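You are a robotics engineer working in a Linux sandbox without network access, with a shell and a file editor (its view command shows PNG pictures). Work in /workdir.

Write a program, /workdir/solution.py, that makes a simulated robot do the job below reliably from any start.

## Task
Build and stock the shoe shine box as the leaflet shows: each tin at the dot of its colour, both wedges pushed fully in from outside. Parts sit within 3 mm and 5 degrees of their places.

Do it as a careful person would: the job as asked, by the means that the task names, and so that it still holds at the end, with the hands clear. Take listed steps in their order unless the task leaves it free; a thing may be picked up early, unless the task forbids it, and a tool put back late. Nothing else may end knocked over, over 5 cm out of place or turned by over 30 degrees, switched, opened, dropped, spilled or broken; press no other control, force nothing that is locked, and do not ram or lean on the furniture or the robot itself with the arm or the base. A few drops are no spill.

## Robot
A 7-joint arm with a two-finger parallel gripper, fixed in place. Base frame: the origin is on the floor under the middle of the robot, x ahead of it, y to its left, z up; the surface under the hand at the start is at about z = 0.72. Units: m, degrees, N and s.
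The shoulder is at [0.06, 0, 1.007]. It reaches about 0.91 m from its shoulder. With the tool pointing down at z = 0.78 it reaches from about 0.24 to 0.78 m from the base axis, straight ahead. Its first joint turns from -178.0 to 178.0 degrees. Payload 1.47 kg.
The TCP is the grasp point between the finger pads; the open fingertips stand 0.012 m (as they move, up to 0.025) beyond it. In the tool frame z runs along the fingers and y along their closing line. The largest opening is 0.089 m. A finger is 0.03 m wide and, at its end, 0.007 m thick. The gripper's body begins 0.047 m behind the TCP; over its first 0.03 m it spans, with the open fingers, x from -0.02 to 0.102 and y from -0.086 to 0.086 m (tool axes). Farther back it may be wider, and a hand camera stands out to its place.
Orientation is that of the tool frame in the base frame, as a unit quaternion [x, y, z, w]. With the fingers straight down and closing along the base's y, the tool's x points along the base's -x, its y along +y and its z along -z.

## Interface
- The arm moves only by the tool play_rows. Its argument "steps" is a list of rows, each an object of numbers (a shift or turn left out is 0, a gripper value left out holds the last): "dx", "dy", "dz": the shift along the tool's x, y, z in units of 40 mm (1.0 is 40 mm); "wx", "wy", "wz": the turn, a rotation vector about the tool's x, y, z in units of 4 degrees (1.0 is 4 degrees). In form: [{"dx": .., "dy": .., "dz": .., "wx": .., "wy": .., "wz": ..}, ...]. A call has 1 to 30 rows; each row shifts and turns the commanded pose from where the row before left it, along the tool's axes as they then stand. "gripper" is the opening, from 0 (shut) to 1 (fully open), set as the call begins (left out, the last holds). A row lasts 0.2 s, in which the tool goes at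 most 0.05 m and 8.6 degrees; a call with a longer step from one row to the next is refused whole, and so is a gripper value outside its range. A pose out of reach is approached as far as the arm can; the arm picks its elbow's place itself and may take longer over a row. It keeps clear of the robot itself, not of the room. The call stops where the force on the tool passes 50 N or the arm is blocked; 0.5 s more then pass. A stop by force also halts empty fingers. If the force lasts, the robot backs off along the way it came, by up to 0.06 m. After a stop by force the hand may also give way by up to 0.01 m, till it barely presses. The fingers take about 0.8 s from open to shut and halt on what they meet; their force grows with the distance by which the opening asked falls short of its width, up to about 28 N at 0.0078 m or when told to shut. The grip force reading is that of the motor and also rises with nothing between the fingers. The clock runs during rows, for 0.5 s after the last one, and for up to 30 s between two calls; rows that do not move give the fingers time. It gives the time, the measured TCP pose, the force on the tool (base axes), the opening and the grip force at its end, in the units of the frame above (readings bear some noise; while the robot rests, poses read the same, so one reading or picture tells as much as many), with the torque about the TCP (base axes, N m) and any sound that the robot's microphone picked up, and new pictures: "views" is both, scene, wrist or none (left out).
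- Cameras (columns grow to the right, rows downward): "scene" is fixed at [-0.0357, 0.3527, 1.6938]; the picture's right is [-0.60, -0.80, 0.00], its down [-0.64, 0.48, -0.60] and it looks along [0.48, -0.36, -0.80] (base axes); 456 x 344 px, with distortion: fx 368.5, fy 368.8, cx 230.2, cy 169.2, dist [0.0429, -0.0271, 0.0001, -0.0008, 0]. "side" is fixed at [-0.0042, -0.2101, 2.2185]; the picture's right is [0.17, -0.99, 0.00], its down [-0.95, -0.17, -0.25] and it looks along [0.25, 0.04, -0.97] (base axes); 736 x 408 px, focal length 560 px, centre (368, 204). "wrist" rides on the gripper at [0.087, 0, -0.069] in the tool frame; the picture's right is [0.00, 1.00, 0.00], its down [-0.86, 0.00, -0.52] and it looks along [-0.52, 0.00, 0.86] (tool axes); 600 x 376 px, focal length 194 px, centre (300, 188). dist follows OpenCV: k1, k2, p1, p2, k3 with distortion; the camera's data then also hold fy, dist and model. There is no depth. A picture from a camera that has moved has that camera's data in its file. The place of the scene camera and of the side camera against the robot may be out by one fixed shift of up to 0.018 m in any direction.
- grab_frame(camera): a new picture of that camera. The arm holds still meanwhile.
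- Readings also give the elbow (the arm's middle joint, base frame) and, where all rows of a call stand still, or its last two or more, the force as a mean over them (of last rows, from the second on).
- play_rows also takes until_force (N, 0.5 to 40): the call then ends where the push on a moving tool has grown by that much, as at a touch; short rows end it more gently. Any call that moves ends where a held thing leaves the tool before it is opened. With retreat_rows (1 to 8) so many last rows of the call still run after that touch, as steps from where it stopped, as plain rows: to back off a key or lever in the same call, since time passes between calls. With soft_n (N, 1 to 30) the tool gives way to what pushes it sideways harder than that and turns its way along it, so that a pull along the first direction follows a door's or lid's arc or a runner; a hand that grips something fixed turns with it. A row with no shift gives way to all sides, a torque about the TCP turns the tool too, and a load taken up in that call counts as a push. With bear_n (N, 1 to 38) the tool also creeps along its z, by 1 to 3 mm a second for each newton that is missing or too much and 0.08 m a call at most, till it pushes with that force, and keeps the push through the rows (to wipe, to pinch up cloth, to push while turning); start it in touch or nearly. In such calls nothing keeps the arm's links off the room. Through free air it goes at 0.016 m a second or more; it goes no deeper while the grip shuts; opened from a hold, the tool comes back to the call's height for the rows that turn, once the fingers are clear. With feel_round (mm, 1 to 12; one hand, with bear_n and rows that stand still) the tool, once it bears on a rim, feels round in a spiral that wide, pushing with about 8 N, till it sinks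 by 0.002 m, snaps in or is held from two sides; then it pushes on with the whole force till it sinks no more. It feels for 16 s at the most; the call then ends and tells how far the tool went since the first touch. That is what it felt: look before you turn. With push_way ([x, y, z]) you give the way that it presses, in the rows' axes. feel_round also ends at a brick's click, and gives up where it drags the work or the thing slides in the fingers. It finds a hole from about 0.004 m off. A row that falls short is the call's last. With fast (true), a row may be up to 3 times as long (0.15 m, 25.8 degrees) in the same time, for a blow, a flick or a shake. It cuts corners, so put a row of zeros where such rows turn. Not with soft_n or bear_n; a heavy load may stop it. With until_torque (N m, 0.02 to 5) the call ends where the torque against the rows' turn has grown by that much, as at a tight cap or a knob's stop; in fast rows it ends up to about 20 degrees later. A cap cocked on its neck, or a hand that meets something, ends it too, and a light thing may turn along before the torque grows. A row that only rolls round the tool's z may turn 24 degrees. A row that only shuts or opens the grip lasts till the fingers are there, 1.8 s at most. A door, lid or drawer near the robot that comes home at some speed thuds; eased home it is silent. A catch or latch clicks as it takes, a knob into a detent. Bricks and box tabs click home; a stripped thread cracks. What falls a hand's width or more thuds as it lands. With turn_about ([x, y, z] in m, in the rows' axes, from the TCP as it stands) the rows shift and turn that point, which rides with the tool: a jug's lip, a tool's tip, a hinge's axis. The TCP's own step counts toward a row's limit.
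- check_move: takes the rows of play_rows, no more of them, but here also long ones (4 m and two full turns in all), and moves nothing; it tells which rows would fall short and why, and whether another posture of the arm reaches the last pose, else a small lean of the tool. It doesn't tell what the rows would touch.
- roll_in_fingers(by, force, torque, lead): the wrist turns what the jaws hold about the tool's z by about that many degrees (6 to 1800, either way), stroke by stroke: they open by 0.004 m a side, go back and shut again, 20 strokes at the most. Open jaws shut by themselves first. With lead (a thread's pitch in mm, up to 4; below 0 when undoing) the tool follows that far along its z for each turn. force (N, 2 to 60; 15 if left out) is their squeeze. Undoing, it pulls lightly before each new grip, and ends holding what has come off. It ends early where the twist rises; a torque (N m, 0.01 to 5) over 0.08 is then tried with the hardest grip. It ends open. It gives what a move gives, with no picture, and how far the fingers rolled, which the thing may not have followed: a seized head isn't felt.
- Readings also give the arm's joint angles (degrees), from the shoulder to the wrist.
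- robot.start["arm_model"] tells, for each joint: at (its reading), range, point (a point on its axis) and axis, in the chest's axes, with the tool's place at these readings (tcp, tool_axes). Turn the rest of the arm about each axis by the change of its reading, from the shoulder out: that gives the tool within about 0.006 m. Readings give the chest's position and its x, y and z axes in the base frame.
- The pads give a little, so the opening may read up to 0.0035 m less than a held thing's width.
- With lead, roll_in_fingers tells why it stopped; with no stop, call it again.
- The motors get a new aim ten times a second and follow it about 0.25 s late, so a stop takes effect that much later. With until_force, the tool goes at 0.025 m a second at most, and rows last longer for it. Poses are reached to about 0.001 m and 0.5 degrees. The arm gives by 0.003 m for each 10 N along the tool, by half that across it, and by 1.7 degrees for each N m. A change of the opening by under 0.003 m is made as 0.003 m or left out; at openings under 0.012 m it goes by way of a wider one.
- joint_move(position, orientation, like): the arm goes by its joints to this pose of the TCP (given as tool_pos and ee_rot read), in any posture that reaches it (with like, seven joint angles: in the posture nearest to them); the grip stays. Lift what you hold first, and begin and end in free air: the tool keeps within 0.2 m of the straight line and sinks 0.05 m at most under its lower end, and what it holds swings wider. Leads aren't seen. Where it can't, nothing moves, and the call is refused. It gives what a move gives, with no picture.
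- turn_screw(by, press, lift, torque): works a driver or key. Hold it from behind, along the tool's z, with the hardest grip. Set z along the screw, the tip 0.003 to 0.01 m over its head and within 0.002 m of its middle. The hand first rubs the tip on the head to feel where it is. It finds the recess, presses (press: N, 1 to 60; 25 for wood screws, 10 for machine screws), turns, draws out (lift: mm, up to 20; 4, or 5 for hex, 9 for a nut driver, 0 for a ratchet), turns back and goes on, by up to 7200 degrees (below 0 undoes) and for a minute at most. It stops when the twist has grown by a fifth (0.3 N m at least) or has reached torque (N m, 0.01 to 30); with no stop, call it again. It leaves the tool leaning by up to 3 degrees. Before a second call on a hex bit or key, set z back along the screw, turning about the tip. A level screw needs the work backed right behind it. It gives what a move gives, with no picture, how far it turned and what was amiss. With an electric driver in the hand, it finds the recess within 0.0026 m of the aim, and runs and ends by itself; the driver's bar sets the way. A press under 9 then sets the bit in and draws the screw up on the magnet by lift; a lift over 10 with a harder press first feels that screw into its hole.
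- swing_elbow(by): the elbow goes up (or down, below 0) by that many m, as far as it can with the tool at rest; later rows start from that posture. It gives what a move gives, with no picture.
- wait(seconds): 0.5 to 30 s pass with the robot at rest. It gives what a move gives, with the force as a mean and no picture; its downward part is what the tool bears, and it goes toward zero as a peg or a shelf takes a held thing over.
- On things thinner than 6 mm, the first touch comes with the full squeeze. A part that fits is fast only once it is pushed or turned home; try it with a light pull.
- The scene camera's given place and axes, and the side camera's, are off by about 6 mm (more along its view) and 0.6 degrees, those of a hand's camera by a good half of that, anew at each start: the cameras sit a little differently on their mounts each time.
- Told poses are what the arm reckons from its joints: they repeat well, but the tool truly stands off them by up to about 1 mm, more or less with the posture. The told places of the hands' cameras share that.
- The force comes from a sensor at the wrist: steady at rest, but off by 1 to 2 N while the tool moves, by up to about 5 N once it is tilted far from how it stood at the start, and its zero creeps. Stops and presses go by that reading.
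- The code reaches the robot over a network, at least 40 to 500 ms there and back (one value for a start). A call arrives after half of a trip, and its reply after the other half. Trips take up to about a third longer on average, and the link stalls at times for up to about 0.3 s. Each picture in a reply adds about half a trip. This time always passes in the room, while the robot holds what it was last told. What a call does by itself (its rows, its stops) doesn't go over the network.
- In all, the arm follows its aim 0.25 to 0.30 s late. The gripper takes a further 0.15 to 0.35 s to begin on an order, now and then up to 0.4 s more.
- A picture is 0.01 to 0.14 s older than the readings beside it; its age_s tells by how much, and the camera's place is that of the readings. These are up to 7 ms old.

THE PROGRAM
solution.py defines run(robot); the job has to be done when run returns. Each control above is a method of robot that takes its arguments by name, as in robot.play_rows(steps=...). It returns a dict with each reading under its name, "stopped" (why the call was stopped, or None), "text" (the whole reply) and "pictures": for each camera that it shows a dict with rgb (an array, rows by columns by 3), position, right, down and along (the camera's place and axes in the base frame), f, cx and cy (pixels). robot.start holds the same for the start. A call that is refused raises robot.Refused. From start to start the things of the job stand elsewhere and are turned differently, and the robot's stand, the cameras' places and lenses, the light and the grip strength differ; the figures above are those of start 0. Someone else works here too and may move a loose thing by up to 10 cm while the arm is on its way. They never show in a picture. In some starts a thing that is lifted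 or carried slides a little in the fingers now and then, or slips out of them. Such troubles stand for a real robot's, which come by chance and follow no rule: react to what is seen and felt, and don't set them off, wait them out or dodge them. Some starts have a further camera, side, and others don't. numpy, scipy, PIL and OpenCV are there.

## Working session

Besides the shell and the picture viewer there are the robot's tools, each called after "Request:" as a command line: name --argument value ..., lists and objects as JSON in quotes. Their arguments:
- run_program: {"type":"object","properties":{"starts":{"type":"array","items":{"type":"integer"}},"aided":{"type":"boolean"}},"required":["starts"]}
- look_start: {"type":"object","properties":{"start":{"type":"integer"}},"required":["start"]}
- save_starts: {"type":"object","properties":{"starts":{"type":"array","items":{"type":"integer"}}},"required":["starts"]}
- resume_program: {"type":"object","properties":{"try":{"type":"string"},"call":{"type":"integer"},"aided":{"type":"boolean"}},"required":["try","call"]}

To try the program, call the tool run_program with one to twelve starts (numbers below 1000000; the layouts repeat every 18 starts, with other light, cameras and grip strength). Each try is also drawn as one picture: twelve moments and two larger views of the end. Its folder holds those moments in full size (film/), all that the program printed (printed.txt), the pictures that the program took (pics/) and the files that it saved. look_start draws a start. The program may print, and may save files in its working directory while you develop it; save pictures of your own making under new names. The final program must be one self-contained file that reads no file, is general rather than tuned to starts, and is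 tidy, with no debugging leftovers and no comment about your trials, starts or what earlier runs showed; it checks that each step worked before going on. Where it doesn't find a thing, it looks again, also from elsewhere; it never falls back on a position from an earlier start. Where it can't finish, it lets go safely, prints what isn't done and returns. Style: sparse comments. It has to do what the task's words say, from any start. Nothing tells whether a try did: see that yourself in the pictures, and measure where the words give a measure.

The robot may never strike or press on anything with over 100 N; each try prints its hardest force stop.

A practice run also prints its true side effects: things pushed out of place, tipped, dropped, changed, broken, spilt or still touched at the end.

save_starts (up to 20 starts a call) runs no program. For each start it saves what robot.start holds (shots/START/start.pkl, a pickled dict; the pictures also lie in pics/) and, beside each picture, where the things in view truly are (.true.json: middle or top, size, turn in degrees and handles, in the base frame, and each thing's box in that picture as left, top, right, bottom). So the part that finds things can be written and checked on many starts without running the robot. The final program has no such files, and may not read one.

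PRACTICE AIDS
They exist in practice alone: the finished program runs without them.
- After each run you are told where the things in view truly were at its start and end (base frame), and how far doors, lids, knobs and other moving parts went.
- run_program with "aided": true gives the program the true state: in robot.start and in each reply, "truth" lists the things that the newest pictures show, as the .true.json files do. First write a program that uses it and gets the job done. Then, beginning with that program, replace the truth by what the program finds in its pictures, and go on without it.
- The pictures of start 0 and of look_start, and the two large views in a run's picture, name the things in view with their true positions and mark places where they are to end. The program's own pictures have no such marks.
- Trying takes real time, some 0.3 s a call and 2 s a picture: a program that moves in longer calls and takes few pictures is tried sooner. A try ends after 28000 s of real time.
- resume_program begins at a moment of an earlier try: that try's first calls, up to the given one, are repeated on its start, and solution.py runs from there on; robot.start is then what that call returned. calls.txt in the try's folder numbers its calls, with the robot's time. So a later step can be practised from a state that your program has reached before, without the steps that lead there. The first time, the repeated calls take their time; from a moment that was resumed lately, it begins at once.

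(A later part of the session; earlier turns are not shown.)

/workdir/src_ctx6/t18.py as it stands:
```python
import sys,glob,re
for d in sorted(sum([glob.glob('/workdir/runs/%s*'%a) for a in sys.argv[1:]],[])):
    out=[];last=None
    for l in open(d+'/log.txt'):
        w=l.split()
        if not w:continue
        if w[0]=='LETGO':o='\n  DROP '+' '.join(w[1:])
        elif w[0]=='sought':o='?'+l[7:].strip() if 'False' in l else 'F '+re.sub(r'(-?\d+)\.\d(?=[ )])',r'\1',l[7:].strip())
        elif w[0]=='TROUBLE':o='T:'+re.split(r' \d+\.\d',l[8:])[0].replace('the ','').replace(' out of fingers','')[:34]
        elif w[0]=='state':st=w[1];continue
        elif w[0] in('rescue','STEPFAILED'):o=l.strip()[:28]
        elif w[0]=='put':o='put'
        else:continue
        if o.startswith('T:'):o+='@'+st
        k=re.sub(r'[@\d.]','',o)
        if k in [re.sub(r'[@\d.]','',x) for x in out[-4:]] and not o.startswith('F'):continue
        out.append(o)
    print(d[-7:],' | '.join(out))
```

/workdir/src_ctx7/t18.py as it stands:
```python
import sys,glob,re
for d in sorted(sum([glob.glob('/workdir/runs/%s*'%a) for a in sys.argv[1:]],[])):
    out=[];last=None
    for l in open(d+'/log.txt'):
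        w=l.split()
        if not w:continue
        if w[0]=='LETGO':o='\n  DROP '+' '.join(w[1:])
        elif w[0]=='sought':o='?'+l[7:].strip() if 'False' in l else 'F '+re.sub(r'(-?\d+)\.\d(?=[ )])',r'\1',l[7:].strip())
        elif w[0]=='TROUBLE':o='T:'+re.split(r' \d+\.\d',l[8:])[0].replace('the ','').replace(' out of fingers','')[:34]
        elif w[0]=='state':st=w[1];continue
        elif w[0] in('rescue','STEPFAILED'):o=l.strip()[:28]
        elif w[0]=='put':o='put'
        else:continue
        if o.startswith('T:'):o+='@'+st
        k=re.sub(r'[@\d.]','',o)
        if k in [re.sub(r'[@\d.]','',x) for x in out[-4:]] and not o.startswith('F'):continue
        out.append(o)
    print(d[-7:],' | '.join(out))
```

Request:
run_program --starts '[130,132,133,134,135,136,137,141]'

```text
start 130: the program ran to its end; ended at 1640 s after 861 calls; force stops 0; side effects: none; picture: runs/022_start130/film.png
truly, at the start (base frame, m): pine end panel middle [0.272, 0.612, 0.807], turned -45.0 degrees; dark side slat middle [0.254, 0.509, 0.748], turned 45.0 degrees; dark wedge middle [0.112, 0.516, 0.739], turned 64.0 degrees; black buffing brush middle [0.564, 0.015, 0.746], turned -112.0 degrees; white cream bottle middle [0.646, 0.122, 0.768], turned -37.0 degrees; pine end panel middle [0.64, 0.244, 0.807], turned -45.0 degrees; dark side slat middle [0.537, 0.226, 0.748], turned 45.0 degrees; dark wedge middle [0.563, 0.163, 0.739], turned 111.0 degrees; beige buffing brush middle [0.729, 0.077, 0.746], turned 174.0 degrees; white cream bottle middle [0.693, 0.232, 0.768], turned -46.0 degrees; black polish tin middle [0.184, 0.629, 0.757], turned -129.0 degrees; brown polish tin middle [0.247, 0.693, 0.757], turned -129.0 degrees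; red polish tin middle [0.141, 0.672, 0.757], turned -129.0 degrees; blue polish tin middle [0.205, 0.735, 0.757], turned -129.0 degrees; round polish dauber middle [0.739, 0.202, 0.777], turned -45.0 degrees; pine top bar middle [0.496, 0.468, 0.748], turned -45.0 degrees
truly, at the end (base frame, m): pine end panel middle [0.295, 0.462, 0.815], turned -45.0 degrees; dark side slat middle [0.342, 0.314, 0.792], turned 135.0 degrees; dark wedge middle [0.296, 0.462, 0.878], turned 135.0 degrees; black buffing brush middle [0.317, 0.392, 0.754], turned -45.0 degrees; white cream bottle middle [0.491, 0.318, 0.776], turned -61.0 degrees; pine end panel middle [0.49, 0.267, 0.815], turned -45.0 degrees; dark side slat middle [0.443, 0.416, 0.792], turned 135.0 degrees; dark wedge middle [0.489, 0.268, 0.878], turned -45.0 degrees; beige buffing brush middle [0.394, 0.315, 0.754], turned 135.0 degrees; white cream bottle middle [0.457, 0.352, 0.776], turned 60.0 degrees; black polish tin middle [0.343, 0.462, 0.765], turned -134.0 degrees; brown polish tin middle [0.369, 0.435, 0.765], turned 45.0 degrees; red polish tin middle [0.395, 0.409, 0.765], turned -134.0 degrees; blue polish tin middle [0.421, 0.383, 0.765], turned -135.0 degrees; round polish dauber middle [0.448, 0.267, 0.785], turned 31.0 degrees; pine top bar middle [0.392, 0.365, 0.867], turned -45.0 degrees
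Trying again: the end panel does not go in.
Trying again: the slat slipped out of the fingers.
Trying again: the wedge slipped out of the fingers.
The box is built and stocked.

start 132: the program ran to its end; ended at 923 s after 544 calls; force stops 0; side effects: none; picture: runs/022_start132/film.png
truly, at the start (base frame, m): pine end panel middle [0.343, 0.541, 0.807], turned -45.0 degrees; dark side slat middle [0.325, 0.439, 0.748], turned 45.0 degrees; dark wedge middle [0.295, 0.309, 0.739], turned -44.0 degrees; black buffing brush middle [0.673, -0.09, 0.746], turned 180.0 degrees; white cream bottle middle [0.607, -0.027, 0.768], turned 33.0 degrees; pine end panel middle [0.711, 0.174, 0.807], turned -45.0 degrees; dark side slat middle [0.608, 0.156, 0.748], turned 45.0 degrees; dark wedge middle [0.747, 0.13, 0.739], turned -107.0 degrees; beige buffing brush middle [0.693, 0.007, 0.746], turned -41.0 degrees; white cream bottle middle [0.808, 0.01, 0.768], turned -21.0 degrees; black polish tin middle [0.254, 0.559, 0.757], turned -129.0 degrees; brown polish tin middle [0.318, 0.622, 0.757], turned -129.0 degrees; red polish tin middle [0.212, 0.601, 0.757], turned -129.0 degrees; blue polish tin middle [0.276, 0.665, 0.757], turned -129.0 degrees; round polish dauber middle [0.81, 0.131, 0.777], turned -45.0 degrees; pine top bar middle [0.567, 0.398, 0.748], turned -45.0 degrees
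truly, at the end (base frame, m): pine end panel middle [0.366, 0.392, 0.815], turned -45.0 degrees; dark side slat middle [0.515, 0.345, 0.792], turned -45.0 degrees; dark wedge middle [0.561, 0.197, 0.878], turned -45.0 degrees; black buffing brush middle [0.389, 0.321, 0.754], turned 135.0 degrees; white cream bottle middle [0.528, 0.28, 0.776], turned 64.0 degrees; pine end panel middle [0.561, 0.196, 0.815], turned -45.0 degrees; dark side slat middle [0.413, 0.243, 0.792], turned -45.0 degrees; dark wedge middle [0.367, 0.391, 0.878], turned 135.0 degrees; beige buffing brush middle [0.466, 0.244, 0.754], turned -45.0 degrees; white cream bottle middle [0.561, 0.247, 0.776], turned -55.0 degrees; black polish tin middle [0.414, 0.39, 0.765], turned -134.0 degrees; brown polish tin middle [0.44, 0.364, 0.765], turned 45.0 degrees; red polish tin middle [0.466, 0.338, 0.765], turned -134.0 degrees; blue polish tin middle [0.492, 0.312, 0.765], turned -135.0 degrees; round polish dauber middle [0.519, 0.195, 0.785], turned 16.0 degrees; pine top bar middle [0.464, 0.294, 0.867], turned -45.0 degrees
The box is built and stocked.

start 133: the program ran to its end; ended at 1687 s after 716 calls; force stops 0; side effects: none; picture: runs/022_start133/film.png
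truly, at the start (base frame, m): pine end panel middle [0.308, 0.647, 0.807], turned -45.0 degrees; dark side slat middle [0.29, 0.544, 0.748], turned 45.0 degrees; dark wedge middle [0.195, 0.508, 0.739], turned -150.0 degrees; black buffing brush middle [0.663, -0.006, 0.746], turned -55.0 degrees; white cream bottle middle [0.592, 0.103, 0.768], turned -47.0 degrees; pine end panel middle [0.675, 0.279, 0.807], turned -45.0 degrees; dark side slat middle [0.573, 0.262, 0.748], turned 45.0 degrees; dark wedge middle [0.39, 0.267, 0.739], turned -46.0 degrees; beige buffing brush middle [0.672, 0.198, 0.746], turned -122.0 degrees; white cream bottle middle [0.775, 0.143, 0.768], turned -91.0 degrees; black polish tin middle [0.219, 0.665, 0.757], turned -128.0 degrees; brown polish tin middle [0.283, 0.728, 0.757], turned -128.0 degrees; red polish tin middle [0.177, 0.707, 0.757], turned -128.0 degrees; blue polish tin middle [0.24, 0.771, 0.757], turned -128.0 degrees; round polish dauber middle [0.774, 0.237, 0.777], turned -45.0 degrees; pine top bar middle [0.532, 0.503, 0.748], turned -45.0 degrees
truly, at the end (base frame, m): pine end panel middle [0.33, 0.497, 0.815], turned -45.0 degrees; dark side slat middle [0.376, 0.348, 0.792], turned 135.0 degrees; dark wedge middle [0.331, 0.496, 0.878], turned 135.0 degrees; black buffing brush middle [0.351, 0.426, 0.754], turned 135.0 degrees; white cream bottle middle [0.492, 0.387, 0.776], turned -19.0 degrees; pine end panel middle [0.525, 0.302, 0.815], turned -45.0 degrees; dark side slat middle [0.478, 0.45, 0.792], turned 135.0 degrees; dark wedge middle [0.524, 0.302, 0.878], turned -45.0 degrees; beige buffing brush middle [0.43, 0.349, 0.754], turned 135.0 degrees; white cream bottle middle [0.525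, 0.353, 0.776], turned -121.0 degrees; black polish tin middle [0.377, 0.497, 0.765], turned -134.0 degrees; brown polish tin middle [0.404, 0.471, 0.765], turned -136.0 degrees; red polish tin middle [0.43, 0.445, 0.765], turned -135.0 degrees; blue polish tin middle [0.457, 0.418, 0.765], turned -135.0 degrees; round polish dauber middle [0.483, 0.301, 0.785], turned -79.0 degrees; pine top bar middle [0.428, 0.399, 0.867], turned -45.0 degrees
The box is built and stocked.

start 134: the program ran to its end; ended at 830 s after 523 calls; force stops 0; side effects: none; picture: runs/022_start134/film.png
truly, at the start (base frame, m): pine end panel middle [0.307, 0.506, 0.807], turned -45.0 degrees; dark side slat middle [0.29, 0.403, 0.748], turned 45.0 degrees; dark wedge middle [0.136, 0.308, 0.739], turned 39.0 degrees; black buffing brush middle [0.608, -0.078, 0.746], turned -49.0 degrees; white cream bottle middle [0.574, 0.021, 0.768], turned -38.0 degrees; pine end panel middle [0.675, 0.138, 0.807], turned -45.0 degrees; dark side slat middle [0.573, 0.12, 0.748], turned 45.0 degrees; dark wedge middle [0.46, 0.067, 0.739], turned -30.0 degrees; beige buffing brush middle [0.709, -0.066, 0.746], turned -32.0 degrees; white cream bottle middle [0.805, 0.054, 0.768], turned -121.0 degrees; black polish tin middle [0.219, 0.523, 0.757], turned -128.0 degrees; brown polish tin middle [0.283, 0.587, 0.757], turned -128.0 degrees; red polish tin middle [0.177, 0.566, 0.757], turned -128.0 degrees; blue polish tin middle [0.24, 0.629, 0.757], turned -128.0 degrees; round polish dauber middle [0.774, 0.096, 0.777], turned -45.0 degrees; pine top bar middle [0.532, 0.362, 0.748], turned -45.0 degrees
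truly, at the end (base frame, m): pine end panel middle [0.33, 0.355, 0.815], turned -45.0 degrees; dark side slat middle [0.377, 0.207, 0.792], turned -45.0 degrees; dark wedge middle [0.331, 0.355, 0.878], turned 135.0 degrees; black buffing brush middle [0.352, 0.284, 0.754], turned -44.0 degrees; white cream bottle middle [0.492, 0.244, 0.776], turned -9.0 degrees; pine end panel middle [0.525, 0.161, 0.815], turned -45.0 degrees; dark side slat middle [0.478, 0.309, 0.792], turned -45.0 degrees; dark wedge middle [0.524, 0.161, 0.878], turned -45.0 degrees; beige buffing brush middle [0.429, 0.208, 0.754], turned -45.0 degrees; white cream bottle middle [0.525, 0.211, 0.776], turned -134.0 degrees; black polish tin middle [0.378, 0.356, 0.765], turned -134.0 degrees; brown polish tin middle [0.404, 0.329, 0.765], turned -134.0 degrees; red polish tin middle [0.43, 0.303, 0.765], turned -134.0 degrees; blue polish tin middle [0.457, 0.277, 0.765], turned -134.0 degrees; round polish dauber middle [0.483, 0.16, 0.785], turned 90.0 degrees; pine top bar middle [0.428, 0.258, 0.867], turned -45.0 degrees
The box is built and stocked.

start 135: the program ran to its end; ended at 944 s after 577 calls; force stops 0; side effects: none; picture: runs/022_start135/film.png
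truly, at the start (base frame, m): pine end panel middle [0.525, 0.29, 0.807], turned -90.0 degrees; dark side slat middle [0.44, 0.23, 0.748], turned 0.0 degrees; dark wedge middle [0.255, 0.326, 0.733], turned 170.0 degrees; black buffing brush middle [0.378, -0.303, 0.746], turned -92.0 degrees; white cream bottle middle [0.453, -0.281, 0.768], turned -103.0 degrees; pine end panel middle [0.525, -0.23, 0.807], turned -90.0 degrees; dark side slat middle [0.44, -0.17, 0.748], turned 0.0 degrees; dark wedge middle [0.315, -0.238, 0.739], turned -90.0 degrees; beige buffing brush middle [0.42, -0.417, 0.746], turned 144.0 degrees; white cream bottle middle [0.536, -0.41, 0.768], turned 123.0 degrees; black polish tin middle [0.475, 0.365, 0.757], turned -175.0 degrees; brown polish tin middle [0.565, 0.365, 0.757], turned -175.0 degrees; red polish tin middle [0.475, 0.425, 0.757], turned -175.0 degrees; blue polish tin middle [0.565, 0.425, 0.757], turned -175.0 degrees; round polish dauber middle [0.565, -0.33, 0.777], turned -90.0 degrees; pine top bar middle [0.582, 0.03, 0.748], turned -90.0 degrees
truly, at the end (base frame, m): pine end panel middle [0.436, 0.168, 0.815], turned -90.0 degrees; dark side slat middle [0.364, 0.03, 0.792], turned -90.0 degrees; dark wedge middle [0.436, -0.107, 0.878], turned -90.0 degrees; black buffing brush middle [0.402, 0.103, 0.754], turned 90.0 degrees; white cream bottle middle [0.472, -0.026, 0.776], turned -90.0 degrees; pine end panel middle [0.436, -0.108, 0.815], turned -90.0 degrees; dark side slat middle [0.508, 0.03, 0.792], turned 90.0 degrees; dark wedge middle [0.436, 0.167, 0.878], turned 90.0 degrees; beige buffing brush middle [0.402, -0.006, 0.754], turned 90.0 degrees; white cream bottle middle [0.472,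 -0.072, 0.776], turned 108.0 degrees; black polish tin middle [0.469, 0.134, 0.765], turned -179.0 degrees; brown polish tin middle [0.469, 0.097, 0.765], turned -179.0 degrees; red polish tin middle [0.469, 0.06, 0.765], turned -179.0 degrees; blue polish tin middle [0.468, 0.023, 0.765], turned -179.0 degrees; round polish dauber middle [0.405, -0.08, 0.785], turned -74.0 degrees; pine top bar middle [0.436, 0.03, 0.867], turned -90.0 degrees
Trying again: the footrest slipped out of the fingers.
The box is built and stocked.

start 136: the program ran to its end; ended at 1203 s after 647 calls; force stops 0; side effects: none; picture: runs/022_start136/film.png
truly, at the start (base frame, m): pine end panel middle [0.307, 0.576, 0.807], turned -45.0 degrees; dark side slat middle [0.29, 0.474, 0.748], turned 45.0 degrees; dark wedge middle [0.219, 0.347, 0.739], turned -113.0 degrees; black buffing brush middle [0.663, -0.06, 0.746], turned -131.0 degrees; white cream bottle middle [0.728, 0.146, 0.768], turned -137.0 degrees; pine end panel middle [0.675, 0.209, 0.807], turned -45.0 degrees; dark side slat middle [0.573, 0.191, 0.748], turned 45.0 degrees; dark wedge middle [0.577, 0.091, 0.739], turned -72.0 degrees; beige buffing brush middle [0.88, 0.089, 0.736], turned -130.0 degrees; white cream bottle middle [0.591, -0.01, 0.768], turned -16.0 degrees; black polish tin middle [0.219, 0.594, 0.757], turned -123.0 degrees; brown polish tin middle [0.283, 0.658, 0.757], turned -123.0 degrees; red polish tin middle [0.177, 0.636, 0.757], turned -123.0 degrees; blue polish tin middle [0.24, 0.7, 0.757], turned -123.0 degrees; round polish dauber middle [0.774, 0.166, 0.777], turned -45.0 degrees; pine top bar middle [0.532, 0.433, 0.748], turned -45.0 degrees
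truly, at the end (base frame, m): pine end panel middle [0.33, 0.427, 0.815], turned -45.0 degrees; dark side slat middle [0.377, 0.279, 0.792], turned -45.0 degrees; dark wedge middle [0.331, 0.426, 0.878], turned 135.0 degrees; black buffing brush middle [0.353, 0.356, 0.754], turned -45.0 degrees; white cream bottle middle [0.493, 0.316, 0.776], turned -123.0 degrees; pine end panel middle [0.526, 0.232, 0.815], turned -45.0 degrees; dark side slat middle [0.479, 0.38, 0.792], turned -45.0 degrees; dark wedge middle [0.526, 0.232, 0.878], turned -45.0 degrees; beige buffing brush middle [0.431, 0.28, 0.754], turned 135.0 degrees; white cream bottle middle [0.526, 0.282, 0.776], turned -27.0 degrees; black polish tin middle [0.378, 0.426, 0.765], turned -134.0 degrees; brown polish tin middle [0.404, 0.4, 0.765], turned -134.0 degrees; red polish tin middle [0.429, 0.373, 0.765], turned -134.0 degrees; blue polish tin middle [0.456, 0.347, 0.765], turned -135.0 degrees; round polish dauber middle [0.484, 0.231, 0.785], turned -90.0 degrees; pine top bar middle [0.428, 0.329, 0.867], turned -45.0 degrees
Trying again: no grip gets the beige brush to its place.
Trying again: the beige brush is not where it was.
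The box is built and stocked.

start 137: the program ran to its end; ended at 1837 s after 916 calls; force stops 0; side effects: none; picture: runs/022_start137/film.png
truly, at the start (base frame, m): pine end panel middle [0.525, 0.14, 0.807], turned -90.0 degrees; dark side slat middle [0.44, 0.08, 0.748], turned 0.0 degrees; dark wedge middle [0.255, 0.159, 0.733], turned 177.0 degrees; black buffing brush middle [0.462, -0.605, 0.736], turned 3.0 degrees; white cream bottle middle [0.557, -0.556, 0.768], turned -142.0 degrees; pine end panel middle [0.525, -0.38, 0.807], turned -90.0 degrees; dark side slat middle [0.44, -0.32, 0.748], turned 0.0 degrees; dark wedge middle [0.399, -0.39, 0.739], turned -57.0 degrees; beige buffing brush middle [0.373, -0.488, 0.746], turned -172.0 degrees; white cream bottle middle [0.549, -0.427, 0.768], turned -41.0 degrees; black polish tin middle [0.475, 0.215, 0.757], turned -173.0 degrees; brown polish tin middle [0.565, 0.215, 0.757], turned -173.0 degrees; red polish tin middle [0.475, 0.275, 0.757], turned -173.0 degrees; blue polish tin middle [0.565, 0.275, 0.757], turned -173.0 degrees; round polish dauber middle [0.565, -0.48, 0.777], turned -90.0 degrees; pine top bar middle [0.582, -0.12, 0.748], turned -90.0 degrees
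truly, at the end (base frame, m): pine end panel middle [0.435, 0.018, 0.815], turned -90.0 degrees; dark side slat middle [0.507, -0.121, 0.792], turned -90.0 degrees; dark wedge middle [0.434, -0.257, 0.878], turned -90.0 degrees; black buffing brush middle [0.401, -0.047, 0.754], turned 90.0 degrees; white cream bottle middle [0.471, -0.223, 0.776], turned 158.0 degrees; pine end panel middle [0.435, -0.258, 0.815], turned -90.0 degrees; dark side slat middle [0.363, -0.12, 0.792], turned 90.0 degrees; dark wedge middle [0.435, 0.018, 0.878], turned 90.0 degrees; beige buffing brush middle [0.401, -0.156, 0.754], turned 90.0 degrees; white cream bottle middle [0.472, -0.176, 0.776], turned 63.0 degrees; black polish tin middle [0.469, -0.016, 0.765], turned -179.0 degrees; brown polish tin middle [0.469, -0.054, 0.765], turned -179.0 degrees; red polish tin middle [0.469, -0.09, 0.765], turned -179.0 degrees; blue polish tin middle [0.469, -0.127, 0.765], turned -179.0 degrees; round polish dauber middle [0.405, -0.229, 0.785], turned 1.0 degrees; pine top bar middle [0.434, -0.12, 0.867], turned -90.0 degrees
Trying again: the dauber does not sit in its place.
Trying again: the wedge is not where it was.
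The box is built and stocked.

start 141: the program ran to its end; ended at 1140 s after 570 calls; force stops 0; side effects: none; picture: runs/022_start141/film.png
truly, at the start (base frame, m): pine end panel middle [0.343, 0.541, 0.807], turned -45.0 degrees; dark side slat middle [0.325, 0.438, 0.748], turned 45.0 degrees; dark wedge middle [0.144, 0.424, 0.739], turned -60.0 degrees; black buffing brush middle [0.643, -0.042, 0.746], turned -49.0 degrees; white cream bottle middle [0.775, -0.089, 0.737], turned -117.0 degrees; pine end panel middle [0.711, 0.173, 0.807], turned -45.0 degrees; dark side slat middle [0.608, 0.156, 0.748], turned 45.0 degrees; dark wedge middle [0.602, 0.033, 0.739], turned 71.0 degrees; beige buffing brush middle [0.79, 0.016, 0.746], turned -149.0 degrees; white cream bottle middle [0.853, 0.113, 0.768], turned -25.0 degrees; black polish tin middle [0.255, 0.559, 0.757], turned -126.0 degrees; brown polish tin middle [0.318, 0.622, 0.757], turned -126.0 degrees; red polish tin middle [0.212, 0.601, 0.757], turned -126.0 degrees; blue polish tin middle [0.276, 0.665, 0.757], turned -126.0 degrees; round polish dauber middle [0.81, 0.131, 0.777], turned -45.0 degrees; pine top bar middle [0.584, 0.436, 0.744], turned 154.0 degrees
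truly, at the end (base frame, m): pine end panel middle [0.365, 0.391, 0.815], turned -45.0 degrees; dark side slat middle [0.412, 0.243, 0.792], turned -45.0 degrees; dark wedge middle [0.56, 0.197, 0.878], turned -45.0 degrees; black buffing brush middle [0.389, 0.32, 0.754], turned -45.0 degrees; white cream bottle middle [0.561, 0.248, 0.776], turned 76.0 degrees; pine end panel middle [0.561, 0.197, 0.815], turned -45.0 degrees; dark side slat middle [0.514, 0.345, 0.792], turned -45.0 degrees; dark wedge middle [0.366, 0.391, 0.878], turned 135.0 degrees; beige buffing brush middle [0.465, 0.245, 0.754], turned -45.0 degrees; white cream bottle middle [0.527, 0.28, 0.776], turned -101.0 degrees; black polish tin middle [0.413, 0.391, 0.765], turned -133.0 degrees; brown polish tin middle [0.439, 0.365, 0.765], turned -133.0 degrees; red polish tin middle [0.465, 0.338, 0.765], turned -133.0 degrees; blue polish tin middle [0.492, 0.313, 0.765], turned -135.0 degrees; round polish dauber middle [0.519, 0.196, 0.785], turned -88.0 degrees; pine top bar middle [0.463, 0.294, 0.867], turned -45.0 degrees
Trying again: the wedge slipped out of the fingers.
The box is built and stocked.
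```

```bash
cd /workdir && ls && wc -l src/[a-h]_*.py && cat src/build.py
```

```text
pics
runs
shots
solution.py
src
src_ctx5
src_ctx6
src_ctx7
src_ctx8
start0
v
  230 src/a_geom.py
  219 src/b_shapes.py
  286 src/c_see.py
  131 src/d_arm.py
  114 src/e_move.py
  283 src/f_scene.py
  230 src/g_grasp.py
  379 src/h_job.py
 1872 total
import sys,glob
final='final' in sys.argv
s=''.join(open(f).read() for f in sorted(glob.glob('/workdir/src/[a-h]_*.py')))
args=[a for a in sys.argv[1:] if a!='final']
if args and args[0]=='resume':
    st=[l for l in open(f'/workdir/runs/{args[1]}/states.txt') if l.startswith("{'n': %s,"%args[2])][0].strip()
    s=s.replace('RESUME = None','RESUME = '+st);args=args[3:]
for f in args: s+='\n\n'+open('/workdir/src/'+f).read()
if final: s=''.join(l for l in s.splitlines(True) if not l.rstrip().endswith('#D'))
compile(s,'solution.py','exec');open('/workdir/solution.py','w').write(s);print(len(s.splitlines()),'lines')
```

```bash
cd /workdir && export OMP_NUM_THREADS=1 OPENBLAS_NUM_THREADS=1 && python src/t18.py 022 | head -120; ls runs | tail -12
```

```text
start130 F red brush 0.6 | T:end panel does not go in@348 | put | T:slat slipped@556 | F slat 0.72 | T:wedge slipped@718 | F wedge 0.59 | put
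start132 put
start133 F end panel 0.71 | F dauber 0.56 | F red brush 0.59 | put
start134 put
start135 put | T:footrest slipped@528 | F footrest 0.87
start136 F red brush 0.59 | F beige brush 0.77 | T:no grip gets beige brush to its pl@217 | rescue beige brush True | put | T:beige brush is not where it was@292 | F beige brush 0.76 | F beige brush 0.66
start137 F red brush 0.59 | F black brush 0.62 | F dauber 0.58 | put | T:dauber does not sit in its place@473 | F dauber 0.58 | T:wedge is not where it was@792 | F wedge 0.72 | put
start141 put | T:wedge slipped@437 | F wedge 0.74
021_start124
021_start125
021_start129
021_start98
022_start130
022_start132
022_start133
022_start134
022_start135
022_start136
022_start137
022_start141
```

```bash
cd /workdir && ls runs/022_start130 && ls runs/022_start130/film | head -20 && for s in 130 132 133 134 135 136 137 141; do echo $s; tail -n 3 runs/022_start$s/printed.txt; done; cat src/mont.py
```

```text
calls.txt
dump.pkl
film
film.png
log.txt
pics
printed.txt
solution.py
states.txt
00_0s.png
01_39s.png
02_61s.png
03_182s.png
04_325s.png
05_403s.png
06_559s.png
07_694s.png
08_948s.png
09_1303s.png
10_1458s.png
11_1640s.png
130
Trying again: the slat slipped out of the fingers.
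Trying again: the wedge slipped out of the fingers.
The box is built and stocked.
132
The box is built and stocked.
133
The box is built and stocked.
134
The box is built and stocked.
135
Trying again: the footrest slipped out of the fingers.
The box is built and stocked.
136
Trying again: no grip gets the beige brush to its place.
Trying again: the beige brush is not where it was.
The box is built and stocked.
137
Trying again: the dauber does not sit in its place.
Trying again: the wedge is not where it was.
The box is built and stocked.
141
Trying again: the wedge slipped out of the fingers.
The box is built and stocked.
import sys,cv2,numpy as np
def mont(files,out,cols=2,s=1.0,rot=False):
    ims=[]
    for f in files:
        i=cv2.imread(f)
        if rot:i=i[::-1,::-1]
        i=cv2.resize(i,None,fx=s,fy=s,interpolation=cv2.INTER_CUBIC if s>1 else cv2.INTER_AREA)
        cv2.putText(i,f.split('/')[-1][:9],(3,14),0,.5,(0,255,255),1)
        ims.append(i)
    h=max(i.shape[0] for i in ims);w=max(i.shape[1] for i in ims)
    ims=[np.pad(i,((0,h-i.shape[0]),(0,w-i.shape[1]),(0,0))) for i in ims]
    while len(ims)%cols:ims.append(ims[0]*0)
    cv2.imwrite(out,np.vstack([np.hstack(ims[i:i+cols]) for i in range(0,len(ims),cols)]))
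if __name__=='__main__':
    mont(sys.argv[5:],sys.argv[1],int(sys.argv[2]),float(sys.argv[3]),int(sys.argv[4]))
```

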